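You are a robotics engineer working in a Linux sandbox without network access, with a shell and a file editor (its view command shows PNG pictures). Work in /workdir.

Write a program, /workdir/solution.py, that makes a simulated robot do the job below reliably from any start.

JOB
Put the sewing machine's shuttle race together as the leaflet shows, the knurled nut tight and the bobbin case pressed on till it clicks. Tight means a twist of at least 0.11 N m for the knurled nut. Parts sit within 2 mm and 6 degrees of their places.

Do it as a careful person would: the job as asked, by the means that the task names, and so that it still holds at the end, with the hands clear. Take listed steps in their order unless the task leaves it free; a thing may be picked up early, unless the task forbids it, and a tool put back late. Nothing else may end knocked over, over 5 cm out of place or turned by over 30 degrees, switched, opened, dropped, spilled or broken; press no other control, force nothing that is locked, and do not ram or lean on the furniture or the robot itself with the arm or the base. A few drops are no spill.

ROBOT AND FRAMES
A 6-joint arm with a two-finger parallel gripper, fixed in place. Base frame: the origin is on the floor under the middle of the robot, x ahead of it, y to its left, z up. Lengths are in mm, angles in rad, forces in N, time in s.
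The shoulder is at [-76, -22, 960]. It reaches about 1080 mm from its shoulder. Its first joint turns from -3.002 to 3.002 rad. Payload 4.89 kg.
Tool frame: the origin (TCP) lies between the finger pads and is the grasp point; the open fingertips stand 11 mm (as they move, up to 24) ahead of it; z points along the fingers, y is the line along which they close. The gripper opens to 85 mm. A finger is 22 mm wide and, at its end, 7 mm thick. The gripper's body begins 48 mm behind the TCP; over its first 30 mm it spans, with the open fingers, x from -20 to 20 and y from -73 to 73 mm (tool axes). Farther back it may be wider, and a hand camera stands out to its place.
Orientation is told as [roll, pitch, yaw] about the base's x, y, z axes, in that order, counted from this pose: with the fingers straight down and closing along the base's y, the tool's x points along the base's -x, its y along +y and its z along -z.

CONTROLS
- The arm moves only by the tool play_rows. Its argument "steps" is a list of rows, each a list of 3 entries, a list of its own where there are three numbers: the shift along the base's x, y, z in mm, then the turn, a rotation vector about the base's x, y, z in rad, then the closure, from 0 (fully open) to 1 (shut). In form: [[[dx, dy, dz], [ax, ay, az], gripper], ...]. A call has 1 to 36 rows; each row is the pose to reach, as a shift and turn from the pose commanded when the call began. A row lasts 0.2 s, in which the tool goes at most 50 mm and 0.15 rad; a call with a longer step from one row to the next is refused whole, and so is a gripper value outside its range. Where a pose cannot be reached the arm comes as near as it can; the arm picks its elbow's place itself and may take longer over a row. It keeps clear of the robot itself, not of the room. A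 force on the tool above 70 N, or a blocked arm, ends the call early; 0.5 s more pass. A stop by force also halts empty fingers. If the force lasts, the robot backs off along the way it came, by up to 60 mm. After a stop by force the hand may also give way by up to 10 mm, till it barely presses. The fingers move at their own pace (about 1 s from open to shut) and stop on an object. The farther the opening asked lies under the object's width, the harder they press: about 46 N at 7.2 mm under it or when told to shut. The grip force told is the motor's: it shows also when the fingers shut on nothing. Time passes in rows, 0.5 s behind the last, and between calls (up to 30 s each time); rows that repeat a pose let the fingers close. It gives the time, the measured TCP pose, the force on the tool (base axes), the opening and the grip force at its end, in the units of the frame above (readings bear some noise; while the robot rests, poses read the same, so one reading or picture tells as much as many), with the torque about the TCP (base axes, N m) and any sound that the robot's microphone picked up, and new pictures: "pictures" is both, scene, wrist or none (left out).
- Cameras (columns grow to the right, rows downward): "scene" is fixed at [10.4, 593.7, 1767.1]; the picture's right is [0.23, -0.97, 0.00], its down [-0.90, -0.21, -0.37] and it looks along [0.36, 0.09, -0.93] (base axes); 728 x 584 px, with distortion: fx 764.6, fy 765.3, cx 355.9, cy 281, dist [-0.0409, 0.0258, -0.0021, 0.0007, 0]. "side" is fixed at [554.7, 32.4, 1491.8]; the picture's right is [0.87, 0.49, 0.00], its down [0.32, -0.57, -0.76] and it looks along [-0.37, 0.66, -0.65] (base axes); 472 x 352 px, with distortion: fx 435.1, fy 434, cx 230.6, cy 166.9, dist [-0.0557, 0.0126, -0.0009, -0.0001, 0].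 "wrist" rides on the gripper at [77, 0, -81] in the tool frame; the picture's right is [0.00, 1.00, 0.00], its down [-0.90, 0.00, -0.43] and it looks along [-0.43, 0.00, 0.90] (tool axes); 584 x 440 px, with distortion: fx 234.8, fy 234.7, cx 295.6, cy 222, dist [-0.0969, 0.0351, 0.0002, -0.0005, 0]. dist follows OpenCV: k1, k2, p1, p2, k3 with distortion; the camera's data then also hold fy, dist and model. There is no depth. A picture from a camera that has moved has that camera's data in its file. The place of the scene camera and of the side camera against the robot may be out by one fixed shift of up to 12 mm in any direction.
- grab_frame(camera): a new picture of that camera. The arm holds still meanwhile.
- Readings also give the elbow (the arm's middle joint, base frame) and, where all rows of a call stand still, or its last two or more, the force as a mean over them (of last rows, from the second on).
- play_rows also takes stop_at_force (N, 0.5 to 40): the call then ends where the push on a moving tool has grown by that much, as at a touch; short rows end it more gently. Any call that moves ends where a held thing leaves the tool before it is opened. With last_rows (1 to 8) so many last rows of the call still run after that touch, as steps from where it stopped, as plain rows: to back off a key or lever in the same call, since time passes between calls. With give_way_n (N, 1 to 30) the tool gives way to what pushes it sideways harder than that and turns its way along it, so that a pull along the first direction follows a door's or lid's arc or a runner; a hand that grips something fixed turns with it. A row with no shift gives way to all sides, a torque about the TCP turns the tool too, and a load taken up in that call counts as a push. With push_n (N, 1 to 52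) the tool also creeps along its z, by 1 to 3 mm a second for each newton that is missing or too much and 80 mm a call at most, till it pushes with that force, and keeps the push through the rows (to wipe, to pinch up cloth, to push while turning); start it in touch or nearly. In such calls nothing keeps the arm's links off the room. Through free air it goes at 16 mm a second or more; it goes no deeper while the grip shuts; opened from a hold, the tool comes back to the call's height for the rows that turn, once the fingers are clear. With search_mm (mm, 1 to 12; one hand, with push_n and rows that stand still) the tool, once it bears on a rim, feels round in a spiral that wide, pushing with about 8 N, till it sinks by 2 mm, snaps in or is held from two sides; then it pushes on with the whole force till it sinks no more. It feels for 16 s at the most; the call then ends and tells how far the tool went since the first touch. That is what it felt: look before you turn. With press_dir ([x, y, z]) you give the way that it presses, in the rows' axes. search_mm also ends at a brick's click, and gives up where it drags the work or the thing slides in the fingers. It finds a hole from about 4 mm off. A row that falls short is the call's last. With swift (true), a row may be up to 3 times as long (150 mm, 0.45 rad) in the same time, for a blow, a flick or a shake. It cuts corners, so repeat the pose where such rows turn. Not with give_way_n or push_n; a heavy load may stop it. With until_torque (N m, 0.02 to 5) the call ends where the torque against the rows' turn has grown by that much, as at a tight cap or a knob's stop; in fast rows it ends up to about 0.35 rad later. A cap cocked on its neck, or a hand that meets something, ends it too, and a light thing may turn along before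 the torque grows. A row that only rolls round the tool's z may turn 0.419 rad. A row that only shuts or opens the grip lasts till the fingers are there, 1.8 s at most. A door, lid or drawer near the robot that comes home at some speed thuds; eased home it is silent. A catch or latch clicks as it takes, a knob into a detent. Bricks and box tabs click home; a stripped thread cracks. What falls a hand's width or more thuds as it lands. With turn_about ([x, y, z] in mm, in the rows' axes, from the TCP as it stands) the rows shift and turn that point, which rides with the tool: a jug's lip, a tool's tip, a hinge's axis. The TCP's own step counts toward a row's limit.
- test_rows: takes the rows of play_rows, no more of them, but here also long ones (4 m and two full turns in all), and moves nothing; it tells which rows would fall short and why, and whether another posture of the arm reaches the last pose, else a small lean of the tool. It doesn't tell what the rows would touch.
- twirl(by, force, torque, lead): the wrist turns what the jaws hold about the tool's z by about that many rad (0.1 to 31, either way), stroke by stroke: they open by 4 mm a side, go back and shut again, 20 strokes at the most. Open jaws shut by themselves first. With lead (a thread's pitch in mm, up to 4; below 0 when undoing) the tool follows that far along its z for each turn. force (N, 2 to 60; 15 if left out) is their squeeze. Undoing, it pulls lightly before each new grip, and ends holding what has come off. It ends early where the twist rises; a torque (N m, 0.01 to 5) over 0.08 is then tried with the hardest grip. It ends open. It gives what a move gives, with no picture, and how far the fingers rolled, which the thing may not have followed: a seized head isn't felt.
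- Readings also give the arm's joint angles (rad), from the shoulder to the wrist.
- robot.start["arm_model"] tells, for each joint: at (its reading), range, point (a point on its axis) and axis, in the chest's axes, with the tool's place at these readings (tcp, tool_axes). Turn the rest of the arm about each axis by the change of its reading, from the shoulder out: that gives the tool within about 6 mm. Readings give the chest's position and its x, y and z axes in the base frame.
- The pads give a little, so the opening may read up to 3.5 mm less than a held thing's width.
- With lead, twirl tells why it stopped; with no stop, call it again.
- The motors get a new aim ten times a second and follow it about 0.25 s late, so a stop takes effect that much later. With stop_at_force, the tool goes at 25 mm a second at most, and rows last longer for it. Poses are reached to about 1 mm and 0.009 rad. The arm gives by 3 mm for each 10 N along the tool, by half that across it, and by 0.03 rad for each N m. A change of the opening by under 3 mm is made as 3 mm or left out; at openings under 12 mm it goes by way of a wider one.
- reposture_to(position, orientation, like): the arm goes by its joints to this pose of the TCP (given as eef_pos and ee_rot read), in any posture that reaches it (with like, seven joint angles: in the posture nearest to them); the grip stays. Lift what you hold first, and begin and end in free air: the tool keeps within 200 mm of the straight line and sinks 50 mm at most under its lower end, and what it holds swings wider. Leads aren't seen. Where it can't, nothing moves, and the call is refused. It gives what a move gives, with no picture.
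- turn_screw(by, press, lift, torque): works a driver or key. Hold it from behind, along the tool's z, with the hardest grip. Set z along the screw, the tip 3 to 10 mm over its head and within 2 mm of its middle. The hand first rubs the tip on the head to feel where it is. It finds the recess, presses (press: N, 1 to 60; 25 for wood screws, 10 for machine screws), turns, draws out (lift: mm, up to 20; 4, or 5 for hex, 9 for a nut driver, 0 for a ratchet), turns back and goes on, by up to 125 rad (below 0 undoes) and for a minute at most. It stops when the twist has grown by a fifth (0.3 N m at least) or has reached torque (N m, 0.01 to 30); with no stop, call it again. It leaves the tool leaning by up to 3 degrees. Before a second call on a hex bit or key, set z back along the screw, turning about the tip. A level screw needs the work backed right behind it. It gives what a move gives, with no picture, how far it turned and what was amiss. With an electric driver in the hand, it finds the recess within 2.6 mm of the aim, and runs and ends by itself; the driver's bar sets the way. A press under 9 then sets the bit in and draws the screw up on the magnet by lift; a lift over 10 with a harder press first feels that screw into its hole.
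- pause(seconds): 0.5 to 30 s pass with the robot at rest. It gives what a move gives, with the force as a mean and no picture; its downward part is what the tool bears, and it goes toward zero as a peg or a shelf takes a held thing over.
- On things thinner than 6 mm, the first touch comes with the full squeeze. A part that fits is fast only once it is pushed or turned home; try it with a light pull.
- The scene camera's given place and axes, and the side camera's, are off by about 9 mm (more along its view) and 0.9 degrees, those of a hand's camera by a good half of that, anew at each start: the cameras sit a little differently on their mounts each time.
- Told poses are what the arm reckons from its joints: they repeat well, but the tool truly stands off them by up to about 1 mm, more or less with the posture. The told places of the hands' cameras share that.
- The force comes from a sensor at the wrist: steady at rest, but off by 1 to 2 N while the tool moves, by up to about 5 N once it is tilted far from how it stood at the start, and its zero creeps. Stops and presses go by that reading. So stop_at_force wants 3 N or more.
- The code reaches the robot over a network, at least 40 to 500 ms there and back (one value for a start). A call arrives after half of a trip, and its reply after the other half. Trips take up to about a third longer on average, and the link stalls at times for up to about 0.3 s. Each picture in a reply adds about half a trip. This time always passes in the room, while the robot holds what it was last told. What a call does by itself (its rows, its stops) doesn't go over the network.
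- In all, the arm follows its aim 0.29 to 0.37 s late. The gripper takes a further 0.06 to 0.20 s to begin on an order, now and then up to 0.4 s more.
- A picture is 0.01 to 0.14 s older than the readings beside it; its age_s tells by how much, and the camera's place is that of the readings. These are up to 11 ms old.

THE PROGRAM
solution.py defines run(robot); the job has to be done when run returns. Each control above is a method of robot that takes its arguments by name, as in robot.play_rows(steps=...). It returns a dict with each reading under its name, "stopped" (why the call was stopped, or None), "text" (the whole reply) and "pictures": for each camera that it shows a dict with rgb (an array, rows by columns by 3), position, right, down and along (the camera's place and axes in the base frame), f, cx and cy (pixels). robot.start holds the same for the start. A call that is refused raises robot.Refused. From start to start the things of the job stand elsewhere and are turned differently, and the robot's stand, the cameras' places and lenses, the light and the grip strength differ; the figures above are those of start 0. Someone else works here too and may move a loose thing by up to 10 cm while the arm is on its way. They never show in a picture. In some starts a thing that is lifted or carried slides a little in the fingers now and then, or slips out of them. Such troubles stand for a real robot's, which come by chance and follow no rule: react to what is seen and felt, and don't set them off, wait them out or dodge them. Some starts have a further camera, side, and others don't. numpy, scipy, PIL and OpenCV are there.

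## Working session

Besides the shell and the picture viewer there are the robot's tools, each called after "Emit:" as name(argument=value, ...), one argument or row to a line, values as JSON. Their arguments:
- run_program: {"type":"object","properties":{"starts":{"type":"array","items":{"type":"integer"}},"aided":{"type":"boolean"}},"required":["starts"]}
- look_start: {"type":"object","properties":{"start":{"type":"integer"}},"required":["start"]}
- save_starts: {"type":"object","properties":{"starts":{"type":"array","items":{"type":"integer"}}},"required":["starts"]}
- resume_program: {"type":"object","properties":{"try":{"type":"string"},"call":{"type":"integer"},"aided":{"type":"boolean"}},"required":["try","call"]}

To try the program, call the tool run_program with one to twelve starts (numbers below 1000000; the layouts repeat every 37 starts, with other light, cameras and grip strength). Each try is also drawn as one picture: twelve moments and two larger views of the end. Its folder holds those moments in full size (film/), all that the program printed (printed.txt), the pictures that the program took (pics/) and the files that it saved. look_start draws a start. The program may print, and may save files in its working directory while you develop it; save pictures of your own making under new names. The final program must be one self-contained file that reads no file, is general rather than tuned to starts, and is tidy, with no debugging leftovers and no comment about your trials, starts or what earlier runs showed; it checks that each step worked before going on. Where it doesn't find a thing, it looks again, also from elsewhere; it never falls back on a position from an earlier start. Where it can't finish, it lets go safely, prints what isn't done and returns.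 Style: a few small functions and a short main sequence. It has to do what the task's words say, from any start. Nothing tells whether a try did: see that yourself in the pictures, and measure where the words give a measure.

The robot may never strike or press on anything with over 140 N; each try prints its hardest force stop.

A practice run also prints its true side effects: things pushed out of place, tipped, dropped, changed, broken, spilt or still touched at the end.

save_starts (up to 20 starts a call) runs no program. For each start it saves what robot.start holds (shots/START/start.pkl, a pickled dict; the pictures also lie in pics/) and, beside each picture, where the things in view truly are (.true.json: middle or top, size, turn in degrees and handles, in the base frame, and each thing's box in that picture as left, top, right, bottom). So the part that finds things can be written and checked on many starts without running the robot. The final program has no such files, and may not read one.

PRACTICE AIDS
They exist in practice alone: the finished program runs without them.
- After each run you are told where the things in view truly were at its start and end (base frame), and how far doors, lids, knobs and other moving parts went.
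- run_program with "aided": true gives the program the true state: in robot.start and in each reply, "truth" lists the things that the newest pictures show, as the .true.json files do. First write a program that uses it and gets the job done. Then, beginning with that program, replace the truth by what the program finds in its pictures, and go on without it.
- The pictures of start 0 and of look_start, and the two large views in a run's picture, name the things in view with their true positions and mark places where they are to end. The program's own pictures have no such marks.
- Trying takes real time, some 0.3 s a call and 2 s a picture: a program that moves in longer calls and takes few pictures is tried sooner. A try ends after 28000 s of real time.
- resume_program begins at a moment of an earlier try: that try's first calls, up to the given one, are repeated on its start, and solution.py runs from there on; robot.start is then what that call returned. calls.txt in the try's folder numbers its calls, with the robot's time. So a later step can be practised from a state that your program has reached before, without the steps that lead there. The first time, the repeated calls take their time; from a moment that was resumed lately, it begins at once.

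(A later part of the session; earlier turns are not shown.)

```bash
cd /workdir && cat src/f_plan.py src/g_steps.py
```

```text
# ---------------------------------------------------------------- choosing a grip

GAPE = 11  # how much wider than a part the fingers open for it


def open_grips(bench, part, frame):
    """The grips by which the part can be taken where it lies: poses in its frame, widths and costs."""
    poses, widths, lengths = map(np.array, zip(*part.grips))
    tools, room = frame @ poses, np.full(len(poses), -1.0)
    usable = (tools[:, 2, 2] < -0.4) & bench.arm.reaches(tools) & bench.arm.reaches(pose(50 * Z) @ tools)
    for width in set(widths):
        pick = np.flatnonzero(usable & (widths == width))
        points = apply(inv(poses[pick]), part.shape.points[::2])
        pick = pick[fingers(width + 2.6, width + GAPE).distance(points).min(1, initial=9) > 1.1]
        room[pick] = bench.clearance(tools[pick], hull(width, width + GAPE), part)
    costs = (8 * angle_between(tools[:, :3, 2], -Z) ** 2 + 20 * np.abs(tools[:, 2, 1]) ** 2
             - np.minimum(lengths, 10) - np.minimum(room, 3) + 0.1 * bench.arm.roll(tools) ** 2
             + sum(4 * (tools[:, :3, 1] @ tool[:3, 1]) ** 8 for tool in bench.balked))
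    roomy = room > 1.2 + np.clip(room.max() - 2.2, 0, 1.5 * len(bench.balked))
    return poses[roomy], widths[roomy], costs[roomy]


def best_pair(bench, part, options, goals, wanted, gape):
    """The cheapest (grip, width, goal) with room for the hand at a goal turned much as wanted, or None."""
    poses, widths, costs = options
    tools = goals[:, None] @ poses
    costs = (costs + 8 * angle_between(tools[..., :3, 2], -Z) ** 2 + 20 * np.abs(tools[..., 2, 1]) ** 2
             + 0.3 * tools[..., :3, 0] @ bench.race[:3, 1] + norm(turn_of(goals @ inv(wanted)), axis=1)[:, None])
    usable = (tools[..., 2, 2] < -0.4) & bench.arm.reaches(tools) & bench.arm.reaches(pose(50 * Z) @ tools)
    order = np.argwhere(usable)[np.argsort(costs[usable])]
    for start in range(0, min(len(order), 9000), 600):
        goal, grip = order[start:start + 600].T
        room = np.zeros(len(grip))
        for width in set(widths[grip]):
            same = widths[grip] == width
            room[same] = bench.clearance(tools[goal, grip][same], hull(width, width + gape), part)
        if (room > 1.2).any():
            best = np.where(room > 1.2, costs[goal, grip] - np.minimum(room, 2.5), np.inf).argmin()
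            return poses[grip[best]], widths[grip[best]], goals[goal[best]]
    return None


def free_spot(bench, part, near):
    """A roomy place on the front of the board, to put a part down and take it anew."""
    spots = apply(bench.board, [(x, y, 0) for x in (-130, -115, 100, 115, 130, 145) for y in (-55, -40, -25, -10)])
    points = np.vstack([apply(frame, shape.points) for shape, frame in bench.things(part)])
    taken = points[np.abs(points[:, 2] - bench.board[2, 3] - 10) < 9]
    return max(spots, key=lambda spot: min(norm((taken - spot)[:, :2], axis=1).min(), part.shape.radius + 22)
               - 0.02 * norm(spot - near))


def plan(bench, part, frame):
    """A grip, its width, where to take the part, and whether that is its seat or a stop to turn it at."""
    options = poses, widths, costs = open_grips(bench, part, frame)
    slant, seat = angle_between(poses[:, :3, 2], -Z), bench.seat(part)
    straight = (slant < 0.01) & (norm(poses[:, :2, 3], axis=1) < 0.1) if part is nut else slant < 0.3
    if not part.keyed:
        seat = seat @ pose(turn=heading(inv(seat) @ frame) * Z)
    seats = np.array([seat @ pose(turn=a * DEG * Z) for a in ([0] if part.keyed else AROUND)])
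    found = best_pair(bench, part, (poses[straight], widths[straight], (costs + 8 * slant)[straight]), seats, seat, 7)
    if found:
        return (*found, True)
    spot = pose(free_spot(bench, part, frame[:3, 3]), turn_of(bench.board))
    leaning = [attitudes(part.shape, [lean], range(0, 360, 30), ASKEW) for lean in (part.tipping / 2, part.tipping)]
    lying = attitudes(part.shape, [90], range(-90, 91, 15), (-115, -90, -50, 0, 50, 90, 115))
    for goals in (attitudes(part.shape, [0]), *leaning,
                  attitudes(part.shape, [90], (-75, -60, 60, 75), (-115, -90, 90, 115)),
                  lying, pose(2 * Z) @ lying, pose(4 * Z) @ lying, attitudes(part.shape, [180])):
        found = best_pair(bench, part, options, spot @ goals, seat, GAPE)
        if found:
            return (*found, False)
    raise Lost(f"the hand cannot get at the {part.name}")


# ---------------------------------------------------------------- handling a part

def grasp(bench, part, frame, grip, width):
    """Shuts the fingers on the part, after a last look that it still lies there."""
    arm = bench.arm
    arm.open_to(width + GAPE)
    bench.travel(frame @ grip @ pose(-18 * Z))
    view = arm.look(bench.assembly())
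    seen = refine(part.shape, frame, [view], (3, 2, 1.5), (0.5, 0.5, 0.2, 0.005, 0.005, 0.01))
    trace("before pick", part, seen, agreement(part.shape, seen, [view]), inv(frame) @ seen)
    if agreement(part.shape, seen, [view]) < 0.8 * part.proof:
        raise Trouble(f"the {part.name} is no longer where it was")
    bench.balked.append(seen @ grip)
    if not arm.move(seen @ grip, 6, stop_at_force=6):
        raise Trouble(f"the fingers met something on their way to the {part.name}")
    arm.open_to(0)
    if not arm.holds() or abs(arm.width - width) > 2.5:
        raise Trouble(f"the fingers missed the {part.name}")
    bench.balked.clear()
    arm.look()
    off = inv(arm.tool) @ seen @ grip
    trace("gripped", part, off, arm.width)
    return pose(off[:3, 3] * (1, 0, 1), turn_of(off) * Y) @ inv(grip)


def in_hand(bench, part, view):
    """Updates the part's pose in the fingers. It counts as slid only where the picture clearly says so."""
    tool, shape = bench.arm.tool, part.shape
    if not bench.arm.holds():
        raise Trouble(f"the {part.name} slipped out")

    def best(starts, reaches, slack):
        return max((refine(shape, start, [view], reaches, slack, tool) for start in starts),
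                   key=lambda frame: merit(part, frame, [view]))

    spins = np.arange(-0.5, 0.51, 0.1) if part.keyed else (0,)
    kept = best([tool @ bench.held @ pose(turn=spin * Z) for spin in spins],
                (2.5, 1.5, 1.5), (0.25, 0.4, 0.5, 0.003, 0.005, 0.05))
    pivot = apply(tool, (lead(bench.arm.width) - 5) * Z)
    slid = best([turned(tool @ pose((x, 0, z)) @ inv(tool) @ kept, pivot, pitch * tool[:3, 1]) for x, z, pitch in
                 ((0, 0, 0), (2.5, 0, 0), (-2.5, 0, 0), (0, 3, 0), (0, 6, 0), (0, 0, 0.2), (0, 0, -0.2))],
                (4, 3, 2, 1.5), (1.5, 0.4, 1.5, 0.003, 0.03, 0.05))
    points = view.edges(shape, kept)[0]
    shift = norm(view.project(apply(slid, points)) - view.project(apply(kept, points)), axis=1).mean()
    trace("in hand", part, kept, agreement(shape, kept, [view]), merit(part, kept, [view]), inv(tool) @ kept @ inv(bench.held),
          "slid", slid, agreement(shape, slid, [view]), merit(part, slid, [view]), shift)
    frame = slid if shift > 1.1 and merit(part, slid, [view]) > 1.7 * merit(part, kept, [view]) else kept
    if agreement(shape, frame, [view]) < 0.7 * part.proof:
        raise Trouble(f"the {part.name} has slid in the fingers")
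    bench.held = inv(tool) @ frame


def hover(bench, part, goal, height):
    """Carries the part to over a goal, and looks at how it sits in the fingers."""
    bench.travel(pose(height * Z) @ goal @ inv(bench.held), part)
    view = bench.arm.look(bench.assembly())
    in_hand(bench, part, view)
    view.screens.append((part.shape, bench.arm.tool @ bench.held))
    return view


def lower(arm, goal):
    """Lowers the tool slowly toward a pose till it bears; gives how far over that pose it stopped."""
    heights = np.linspace(arm.tool[2, 3] - goal[2, 3], -4, 31)[1:]
    arm.play([pose(height * Z) @ goal for height in heights], arm.tool, stop_at_force=4)
    return arm.tool[2, 3] - goal[2, 3]


def let_go(bench, gape=GAPE):
    """Opens a little, backs away along the fingers and upward, then opens fully."""
    arm, bench.held = bench.arm, None
    if arm.holds():
        arm.open_to(arm.width + gape)
    arm.move(arm.drawn_in(pose(8 * Z) @ arm.tool @ pose(-25 * Z)), 12)
    arm.open_to(85.3)


def set_down(bench, part, goal):
    hover(bench, part, goal, 14)
    lower(bench.arm, pose(-14 * Z) @ bench.arm.tool)
    bench.places[part] = bench.arm.tool @ bench.held
    trace("set down", part, goal, bench.places[part])
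    let_go(bench)


def find_way_in(bench, part, seated):
    """Lowers the part, tries a little to each side if it catches, and at last feels round; True if it went in."""
    arm, left = bench.arm, part.entry
    arm.ease_to(pose((left + 5) * Z) @ seated, 0.5)
    for x, y in ((0, 0), (0.4, 0), (-0.4, 0), (0, 0.4), (0, -0.4), (0.8, 0.8), (-0.8, 0.8), (-0.8, -0.8), (0.8, -0.8)):
        goal = pose(bench.race[:3, :3] @ (x, y, 0)) @ seated
        arm.ease_to(pose((left + 2.5) * Z) @ goal, 0.33)
        left = lower(arm, goal)
        trace("left", left, inv(bench.race) @ arm.tool @ bench.held)
        if left < part.last + 2.2 or not arm.holds():
            return arm.holds()
    arm.stay(5, push_n=9, search_mm=2.5)
    trace("left after search", arm.tool[2, 3] - seated[2, 3], inv(bench.race) @ arm.tool @ bench.held)
    return arm.holds() and arm.tool[2, 3] - seated[2, 3] < part.last + 2.6


def insert(bench, part, turn):
    for _ in range(3):
        bench.track([hover(bench, part, bench.seat(part) @ turn, part.entry + 7)])
        if find_way_in(bench, part, bench.seat(part) @ turn @ inv(bench.held)):
            bench.places[part] = bench.seat(part)
            return
    raise Trouble(f"the {part.name} does not go onto its seat")


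def tighten(bench):
    """Runs the gripped nut down its thread; True if the twist rose to well over what is asked."""
    bench.held = None
    for _ in range(4):
        stopped = bench.arm.twirl(by=31, torque=0.16, lead=0.8)["stopped"]
        if stopped:
            return "rose to the torque" in stopped
    return False


def retighten(bench, frame, askew):
    """Takes hold of the nut on its stud and tightens it, or takes it off again if it went on askew."""
    held = grasp(bench, nut, frame, *plan(bench, nut, frame)[:2])
    if not askew:
        return tighten(bench)
    for _ in range(4):
        bench.arm.twirl(by=-31, torque=0.4, lead=-0.8)
        if bench.arm.holds():
            bench.held = held
            break
    return False


def clicked(arm):
    return "snap" in arm.heard or "click" in arm.heard


def touch(bench, tool):
    """Sets the shut fingertips lightly on something from above."""
    bench.arm.open_to(0)
    bench.travel(pose(8 * Z) @ tool)
    lower(bench.arm, tool)


def drag(bench, part, frame):
    """Draws a wedged part into the open under the fingertips."""
    arm, points = bench.arm, apply(frame, part.shape.points)
    top = points[points[:, 2] > points[:, 2].max() - 0.6].mean(0)
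    upper, spot = points[points[:, 2] > points[:, 2].mean()], free_spot(bench, part, top)
    way = max((pose(turn=a * DEG * Z)[:3, 0] for a in AROUND), key=lambda way: way @ unit(spot - top) + sum(
        bench.gaps(upper + step * way, part).min() for step in (2, 4, 8, 16, 24)))
    tools = np.array([arm.aimed(top + ahead * way + lead(0) * Z, -Z, roll)
                      for ahead in (-4, 0, 4, 8) for roll in np.arange(-1.6, 1.7, 0.4)])
    room = np.minimum(bench.clearance(tools, hull(0, 0), part), 2) * arm.reaches(tools)
    if room.max() < 0.5:
        raise Lost(f"the hand cannot get at the {part.name}")
    touch(bench, tools[room.argmax()])
    arm.move(pose(20 * way) @ arm.tool, 3, push_n=3)
    bench.places[part] = pose(15 * way) @ frame


def press(bench, frame):
    """Presses the case on with the shut fingertips, ever harder; True if it clicked."""
    arm = bench.arm
    touch(bench, arm.aimed(apply(frame, 17 * Z) + lead(0) * Z, -Z, 0))
    for push in (14, 24, 34, 44, 52):
        if not clicked(arm):
            arm.stay(5, push_n=push)
    arm.move(pose(20 * Z) @ arm.tool, 8)
    return clicked(arm)


def bring(bench, part, frame):
    """Takes the part to its seat, or to the board for a better grip; True if it came fast on its seat."""
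    arm = bench.arm
    grip, width, goal, home = plan(bench, part, frame)
    trace("plan", part, "tool", frame @ grip, "width", width, "goal", goal, home)
    held = grasp(bench, part, frame, grip, width)
    if not arm.move(pose(12 * Z) @ arm.tool, 6, stop_at_force=7):
        raise Trouble(f"the {part.name} " + ("does not come up" if arm.holds() else "slipped out"))
    bench.held, arm.heard = held, ""
    if not home:
        set_down(bench, part, goal)
        return False
    insert(bench, part, inv(bench.seat(part)) @ goal)
    fast = tighten(bench) if part is nut else clicked(arm)
    let_go(bench, 7)
    return fast


def clear_hand(bench, part):
    """Puts down what is still carried after a mishap, notes where it should lie, and opens the hand."""
    arm = bench.arm
    if bench.held is not None:
        if arm.holds():
            arm.move(arm.drawn_in(pose(20 * Z) @ arm.tool), 8, stop_at_force=7)
            middle = apply(arm.tool @ bench.held, part.shape.middle)
            bench.travel(pose(free_spot(bench, part, middle) + 40 * Z - middle) @ arm.tool, part)
            arm.move(pose(-45 * Z) @ arm.tool, 5, stop_at_force=4)
        bench.places[part] = arm.tool @ bench.held
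    if arm.closure:
        let_go(bench)


def height_on_seat(bench, part, frame):
    """How far the part stands over its seat; endless if it is not in line with it."""
    off = inv(bench.race @ pose(part.seat)) @ frame
    aside, lean, twist = (1.3, 3.2, 3.5) if part is hook else (2.5, 8, 4.5) if part.last else (1.8, 5, 4.5)
    in_line = (norm(off[:2, 3]) < aside and angle_between(off[:3, 2], Z) < lean * DEG
               and part.keyed * abs(heading(off)) < twist * DEG)
    return abs(off[2, 3]) if in_line else np.inf


def fit(bench, part):
    """Brings one part to its seat, and tries anew from wherever a mishap leaves it."""
    fast = pressed = False
    for _ in range(24):
        try:
            clear_hand(bench, part)
            frame = bench.find(part)
            height = height_on_seat(bench, part, frame)
            if height < 1.5 and (fast or not part.last):
                trace("SEATED", part, frame, inv(bench.race) @ frame)
                bench.fitted[part] = inv(bench.race) @ bench.places.pop(part)
                return
            if part is nut and height < 7:
                fast = retighten(bench, frame, fast)
            elif part is case and height < 3.3 and not pressed:
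                fast, pressed = press(bench, frame), True
            elif not len(open_grips(bench, part, frame)[0]):
                drag(bench, part, frame)
            else:
                fast, pressed = bring(bench, part, frame), False
        except (Trouble, bench.arm.robot.Refused) as trouble:
            trace("TROUBLE", trouble)
            print(f"Trying again: {trouble}.")
    raise Lost(f"the {part.name} would not go on")


def run(robot):
    bench = Bench(Arm(robot))
    for part in PARTS:
        try:
            fit(bench, part)
        except (Lost, robot.Refused) as reason:
            print(f"Stopped: {reason}. Not done:", ", ".join(p.name for p in PARTS if p not in bench.fitted))
            with suppress(Trouble, robot.Refused):
                clear_hand(bench, part)
            break
    else:
        print("The shuttle race is together.")
    bench.arm.move(bench.arm.drawn_in(pose(80 * Z) @ bench.arm.tool))
```

```bash
cd /workdir && grep -n "case" runs/019_start118/log.txt | cut -c1-330 | head -60
```

```text
50:[158 p59 t542] inspect bobbin case @(-223.2 -34.6 -8.3 | yaw 162.1 tilt 0.0) 0.62  TRUE mid(-225.2 -41.9 0.4) yaw 163 tilt 0
51:[158 p59 t542] plan bobbin case tool @(-225.1 -32.5 19.6 | yaw -47.9 tilt 165.0) width 24.50 goal @(114.8 -40.0 0.0 | yaw -0.3 tilt 0.0) False  TRUE mid(-225.2 -41.9 0.4) yaw 163 tilt 0
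52:[163 p60 t563] before pick bobbin case @(-222.8 -35.1 -8.3 | yaw 162.4 tilt 0.2) 0.56 (-0.51 0.32 -0.07 | -0.2 -0.2 0.2)  TRUE mid(-225.2 -41.9 0.4) yaw 163 tilt 0
53:[166 p61 t567] gripped bobbin case (0.01 0.21 -0.20 | 0.2 0.1 0.1) 24.30  TRUE mid(-225.2 -41.9 0.4) yaw 163 tilt 0
54:[175 p62 t584] in hand bobbin case @(114.2 -39.2 13.3 | yaw -2.1 tilt 0.3) 0.42 107.14 (0.00 0.01 0.24 | 0.0 0.0 1.9) slid @(114.8 -39.7 12.7 | yaw -2.5 tilt 0.4) 0.44 113.76 0.29  TRUE mid(115.0 -33.7 22.4) yaw -0 tilt 0
56:[176 p62 t590] set down bobbin case @(114.8 -40.0 0.0 | yaw -0.3 tilt 0.0) @(114.9 -40.4 0.4 | yaw -2.1 tilt 0.2)  TRUE mid(115.0 -33.7 22.4) yaw -0 tilt 0
57:[185 p65 t609] inspect bobbin case @(114.6 -39.8 0.3 | yaw -1.6 tilt 0.0) 0.51  TRUE mid(115.0 -33.7 9.4) yaw -0 tilt 0
58:[185 p65 t609] plan bobbin case tool @(114.7 -33.8 26.7 | yaw -91.6 tilt 180.0) width 24.50 goal @(114.8 -40.0 0.0 | yaw -0.3 tilt 0.0) False  TRUE mid(115.0 -33.7 9.4) yaw -0 tilt 0
59:[188 p66 t626] before pick bobbin case @(114.7 -39.9 0.3 | yaw -1.5 tilt 0.1) 0.60 (0.15 -0.16 -0.02 | 0.1 0.0 0.1)  TRUE mid(115.0 -33.7 9.4) yaw -0 tilt 0
60:[191 p67 t630] gripped bobbin case (0.11 -0.50 0.04 | 0.1 0.3 0.1) 24.30  TRUE mid(115.0 -33.7 9.4) yaw -0 tilt 0
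61:[195 p68 t633] in hand bobbin case @(115.7 -40.4 14.4 | yaw -0.2 tilt 0.5) 0.49 137.97 (0.07 0.13 0.37 | 0.0 -0.2 -0.1) slid @(115.6 -39.5 13.6 | yaw -0.4 tilt 0.8) 0.51 143.11 0.25  TRUE mid(115.7 -34.4 23.4) yaw 1 tilt 1
63:[196 p68 t641] set down bobbin case @(114.8 -40.0 0.0 | yaw -0.3 tilt 0.0) @(115.6 -40.1 0.2 | yaw -0.2 tilt 0.6)  TRUE mid(115.7 -34.4 23.4) yaw 1 tilt 1
64:[205 p71 t660] inspect bobbin case @(115.3 -39.8 0.2 | yaw -0.3 tilt 0.0) 0.51  TRUE mid(115.7 -33.0 9.4) yaw 1 tilt 0
65:[205 p71 t660] plan bobbin case tool @(115.3 -33.8 26.6 | yaw -90.3 tilt 180.0) width 24.50 goal @(114.8 -40.0 0.0 | yaw -0.3 tilt 0.0) False  TRUE mid(115.7 -33.0 9.4) yaw 1 tilt 0
66:[208 p72 t678] before pick bobbin case @(115.3 -39.9 0.2 | yaw -0.4 tilt 0.0) 0.61 (0.05 -0.14 -0.05 | 0.0 0.0 -0.1)  TRUE mid(115.7 -33.0 9.4) yaw 1 tilt 0
67:[211 p73 t682] gripped bobbin case (0.42 -0.00 -0.32 | -0.1 -0.1 0.1) 24.30  TRUE mid(115.0 -33.7 9.4) yaw 1 tilt 0
68:[215 p74 t685] in hand bobbin case @(115.2 -39.1 14.8 | yaw -0.1 tilt 0.2) 0.49 139.10 (-0.09 0.13 -0.05 | 0.0 -0.1 -0.1) slid @(115.1 -38.2 14.0 | yaw -0.3 tilt 1.0) 0.50 138.28 0.25  TRUE mid(115.7 -33.0 23.4) yaw 1 tilt 0
70:[216 p74 t693] set down bobbin case @(114.8 -40.0 0.0 | yaw -0.3 tilt 0.0) @(115.0 -39.6 0.2 | yaw -0.1 tilt 0.2)  TRUE mid(115.7 -33.0 23.4) yaw 1 tilt 0
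71:[225 p77 t712] inspect bobbin case @(114.9 -39.2 0.2 | yaw -0.2 tilt 0.0) 0.52  TRUE mid(115.7 -33.0 9.4) yaw 1 tilt 0
72:[225 p77 t712] plan bobbin case tool @(115.0 -33.2 27.1 | yaw -90.2 tilt 180.0) width 24.50 goal @(114.8 -40.0 0.0 | yaw -0.3 tilt 0.0) False  TRUE mid(115.7 -33.0 9.4) yaw 1 tilt 0
73:[228 p78 t730] before pick bobbin case @(115.0 -39.3 0.2 | yaw -0.4 tilt 0.1) 0.60 (0.11 -0.07 -0.01 | 0.1 -0.0 -0.2)  TRUE mid(115.7 -33.0 9.4) yaw 1 tilt 0
74:[231 p79 t734] gripped bobbin case (-0.02 -0.20 0.82 | 0.0 0.4 -0.1) 24.30  TRUE mid(115.0 -33.7 9.4) yaw 1 tilt 0
75:[235 p80 t737] in hand bobbin case @(114.4 -39.3 14.1 | yaw -0.4 tilt 0.2) 0.50 144.63 (-0.01 0.16 0.12 | 0.0 -0.1 -0.1) slid @(114.3 -38.6 13.4 | yaw -0.6 tilt 0.9) 0.52 146.40 0.22  TRUE mid(115.0 -33.7 23.4) yaw 1 tilt 0
77:[236 p80 t745] set down bobbin case @(114.8 -40.0 0.0 | yaw -0.3 tilt 0.0) @(114.5 -39.6 -0.1 | yaw -0.4 tilt 0.2)  TRUE mid(115.0 -33.7 23.4) yaw 1 tilt 0
78:[245 p83 t764] inspect bobbin case @(114.3 -39.5 0.1 | yaw -0.1 tilt 0.0) 0.51  TRUE mid(115.0 -33.7 9.4) yaw 1 tilt 0
79:[245 p83 t764] plan bobbin case tool @(114.3 -33.5 27.0 | yaw -90.1 tilt 180.0) width 24.50 goal @(114.8 -40.0 0.0 | yaw -0.3 tilt 0.0) False  TRUE mid(115.0 -33.7 9.4) yaw 1 tilt 0
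80:[248 p84 t780] before pick bobbin case @(114.5 -39.6 0.1 | yaw -0.6 tilt 0.1) 0.59 (0.24 -0.15 -0.03 | 0.1 0.0 -0.5)  TRUE mid(115.0 -33.7 9.4) yaw 1 tilt 0
81:[251 p85 t784] gripped bobbin case (0.48 -0.75 -0.01 | 0.1 0.4 -0.1) 24.30  TRUE mid(114.3 -33.0 9.4) yaw 1 tilt 0
82:[255 p86 t788] in hand bobbin case @(114.7 -39.9 14.0 | yaw -0.1 tilt 0.3) 0.49 141.49 (-0.09 0.16 -0.06 | 0.0 -0.1 -0.0) slid @(114.6 -39.3 13.3 | yaw -0.3 tilt 0.2) 0.52 149.13 0.22  TRUE mid(115.0 -33.7 22.4) yaw 1 tilt 1
84:[256 p86 t795] set down bobbin case @(114.8 -40.0 0.0 | yaw -0.3 tilt 0.0) @(114.7 -40.0 0.1 | yaw -0.2 tilt 0.3)  TRUE mid(115.0 -33.7 22.4) yaw 1 tilt 1
85:[265 p89 t813] inspect bobbin case @(114.4 -39.9 0.3 | yaw -0.1 tilt 0.0) 0.52  TRUE mid(115.0 -33.7 9.4) yaw 1 tilt 0
86:[265 p89 t813] plan bobbin case tool @(114.4 -33.9 26.7 | yaw -90.1 tilt 180.0) width 24.50 goal @(114.8 -40.0 0.0 | yaw -0.3 tilt 0.0) False  TRUE mid(115.0 -33.7 9.4) yaw 1 tilt 0
87:[268 p90 t831] before pick bobbin case @(114.5 -39.9 0.3 | yaw -0.1 tilt 0.1) 0.62 (0.08 0.05 0.01 | 0.1 -0.0 -0.0)  TRUE mid(115.0 -33.7 9.4) yaw 1 tilt 0
88:[271 p91 t834] gripped bobbin case (0.17 0.81 0.05 | 0.2 -0.3 0.2) 24.30  TRUE mid(115.0 -33.7 9.4) yaw 2 tilt 0
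89:[275 p92 t838] in hand bobbin case @(114.8 -39.9 13.7 | yaw -0.3 tilt 0.4) 0.48 134.48 (0.00 0.17 0.30 | 0.0 -0.1 -0.1) slid @(114.7 -39.0 12.7 | yaw -0.5 tilt 1.0) 0.49 134.24 0.28  TRUE mid(115.0 -33.7 22.4) yaw 1 tilt 1
91:[276 p92 t845] set down bobbin case @(114.8 -40.0 0.0 | yaw -0.3 tilt 0.0) @(114.9 -39.6 0.1 | yaw -0.3 tilt 0.4)  TRUE mid(115.0 -33.7 22.4) yaw 1 tilt 1
92:[285 p95 t864] inspect bobbin case @(114.9 -39.4 0.2 | yaw -0.7 tilt 0.0) 0.51  TRUE mid(115.0 -33.7 9.4) yaw 1 tilt 0
93:[285 p95 t864] plan bobbin case tool @(114.9 -33.4 26.6 | yaw -90.7 tilt 180.0) width 24.50 goal @(114.8 -40.0 0.0 | yaw -0.3 tilt 0.0) False  TRUE mid(115.0 -33.7 9.4) yaw 1 tilt 0
94:[288 p96 t881] before pick bobbin case @(114.7 -39.3 0.2 | yaw -0.6 tilt 0.1) 0.59 (-0.20 0.14 0.01 | 0.1 0.0 0.1)  TRUE mid(115.0 -33.7 9.4) yaw 1 tilt 0
95:[291 p97 t885] gripped bobbin case (0.19 -0.68 0.17 | 0.0 0.1 -0.3) 24.30  TRUE mid(114.3 -33.0 9.4) yaw 1 tilt 0
96:[295 p98 t889] in hand bobbin case @(115.0 -38.8 14.6 | yaw 0.2 tilt 0.2) 0.47 132.12 (-0.02 0.19 -0.03 | 0.0 -0.1 -0.2) slid @(115.1 -38.6 14.5 | yaw 0.4 tilt 0.7) 0.48 133.52 0.23  TRUE mid(115.0 -32.3 23.4) yaw 2 tilt 0
98:[296 p98 t896] set down bobbin case @(114.8 -40.0 0.0 | yaw -0.3 tilt 0.0) @(114.9 -39.1 0.1 | yaw 0.2 tilt 0.3)  TRUE mid(115.0 -32.3 23.4) yaw 2 tilt 0
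99:[305 p101 t915] inspect bobbin case @(114.9 -39.2 0.6 | yaw 0.2 tilt 0.0) 0.53  TRUE mid(115.0 -32.3 9.4) yaw 2 tilt 0
100:[305 p101 t915] plan bobbin case tool @(114.9 -33.2 27.5 | yaw -89.8 tilt 180.0) width 24.50 goal @(114.8 -40.0 0.0 | yaw -0.3 tilt 0.0) False  TRUE mid(115.0 -32.3 9.4) yaw 2 tilt 0
101:[308 p102 t932] before pick bobbin case @(114.9 -39.1 0.6 | yaw 0.2 tilt 0.1) 0.58 (-0.05 0.14 -0.03 | 0.0 -0.1 0.1)  TRUE mid(115.0 -32.3 9.4) yaw 2 tilt 0
102:[311 p103 t936] gripped bobbin case (-0.32 -0.35 -0.50 | 0.1 0.2 -0.1) 24.30  TRUE mid(114.3 -33.0 9.4) yaw 2 tilt 0
103:[315 p104 t939] in hand bobbin case @(115.3 -39.5 14.3 | yaw -0.2 tilt 0.2) 0.47 132.31 (0.08 0.14 0.44 | 0.0 -0.1 -0.2) slid @(115.2 -38.7 13.4 | yaw -0.4 tilt 0.9) 0.50 139.83 0.25  TRUE mid(115.7 -33.0 23.4) yaw 1 tilt 0
105:[316 p104 t946] set down bobbin case @(114.8 -40.0 0.0 | yaw -0.3 tilt 0.0) @(115.3 -39.9 0.2 | yaw -0.3 tilt 0.1)  TRUE mid(115.7 -33.0 23.4) yaw 1 tilt 0
106:[325 p107 t965] inspect bobbin case @(115.0 -40.0 0.3 | yaw -0.8 tilt 0.0) 0.52  TRUE mid(115.0 -33.7 9.4) yaw 1 tilt 0
107:[325 p107 t965] plan bobbin case tool @(115.1 -34.0 26.7 | yaw -90.8 tilt 180.0) width 24.50 goal @(114.8 -40.0 0.0 | yaw -0.3 tilt 0.0) False  TRUE mid(115.0 -33.7 9.4) yaw 1 tilt 0
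108:[328 p108 t981] before pick bobbin case @(115.0 -40.1 0.3 | yaw -0.6 tilt 0.1) 0.58 (0.02 -0.06 -0.01 | 0.1 -0.0 0.3)  TRUE mid(115.0 -33.7 9.4) yaw 1 tilt 0
109:[331 p109 t985] gripped bobbin case (0.11 0.36 -0.51 | 0.2 0.3 0.0) 24.30  TRUE mid(115.0 -33.7 9.4) yaw 1 tilt 0
110:[335 p110 t989] in hand bobbin case @(114.0 -40.1 14.9 | yaw -0.1 tilt 0.3) 0.48 137.44 (-0.00 0.17 0.07 | 0.0 -0.2 -0.5) slid @(113.9 -39.3 14.2 | yaw -0.2 tilt 1.3) 0.50 140.55 0.27  TRUE mid(114.3 -34.4 23.4) yaw 1 tilt 0
112:[336 p110 t996] set down bobbin case @(114.8 -40.0 0.0 | yaw -0.3 tilt 0.0) @(113.7 -39.5 0.1 | yaw -0.0 tilt 0.2)  TRUE mid(114.3 -34.4 23.4) yaw 1 tilt 0
113:[345 p113 t1015] inspect bobbin case @(113.8 -39.2 0.3 | yaw -0.4 tilt 0.0) 0.51  TRUE mid(114.3 -33.0 9.4) yaw 1 tilt 0
114:[345 p113 t1015] plan bobbin case tool @(113.8 -33.2 27.2 | yaw -90.4 tilt 180.0) width 24.50 goal @(114.8 -40.0 0.0 | yaw -0.3 tilt 0.0) False  TRUE mid(114.3 -33.0 9.4) yaw 1 tilt 0
115:[348 p114 t1033] before pick bobbin case @(114.0 -39.4 0.3 | yaw -0.4 tilt 0.1) 0.58 (0.28 -0.17 -0.03 | 0.1 -0.0 -0.0)  TRUE mid(114.3 -33.0 9.4) yaw 1 tilt 0
116:[351 p115 t1037] gripped bobbin case (0.19 -0.49 -0.06 | 0.1 0.3 -0.0) 24.30  TRUE mid(113.6 -33.7 9.4) yaw 1 tilt 0
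117:[355 p116 t1040] in hand bobbin case @(114.3 -39.4 14.2 | yaw -0.4 tilt 0.2) 0.49 141.87 (-0.02 0.15 0.13 | 0.0 -0.1 -0.0) slid @(114.3 -38.7 13.5 | yaw -0.5 tilt 0.8) 0.52 149.57 0.19  TRUE mid(115.0 -33.7 23.4) yaw 1 tilt 0
119:[356 p116 t1047] set down bobbin case @(114.8 -40.0 0.0 | yaw -0.3 tilt 0.0) @(114.5 -39.8 -0.1 | yaw -0.4 tilt 0.2)  TRUE mid(115.0 -33.7 23.4) yaw 1 tilt 0
```

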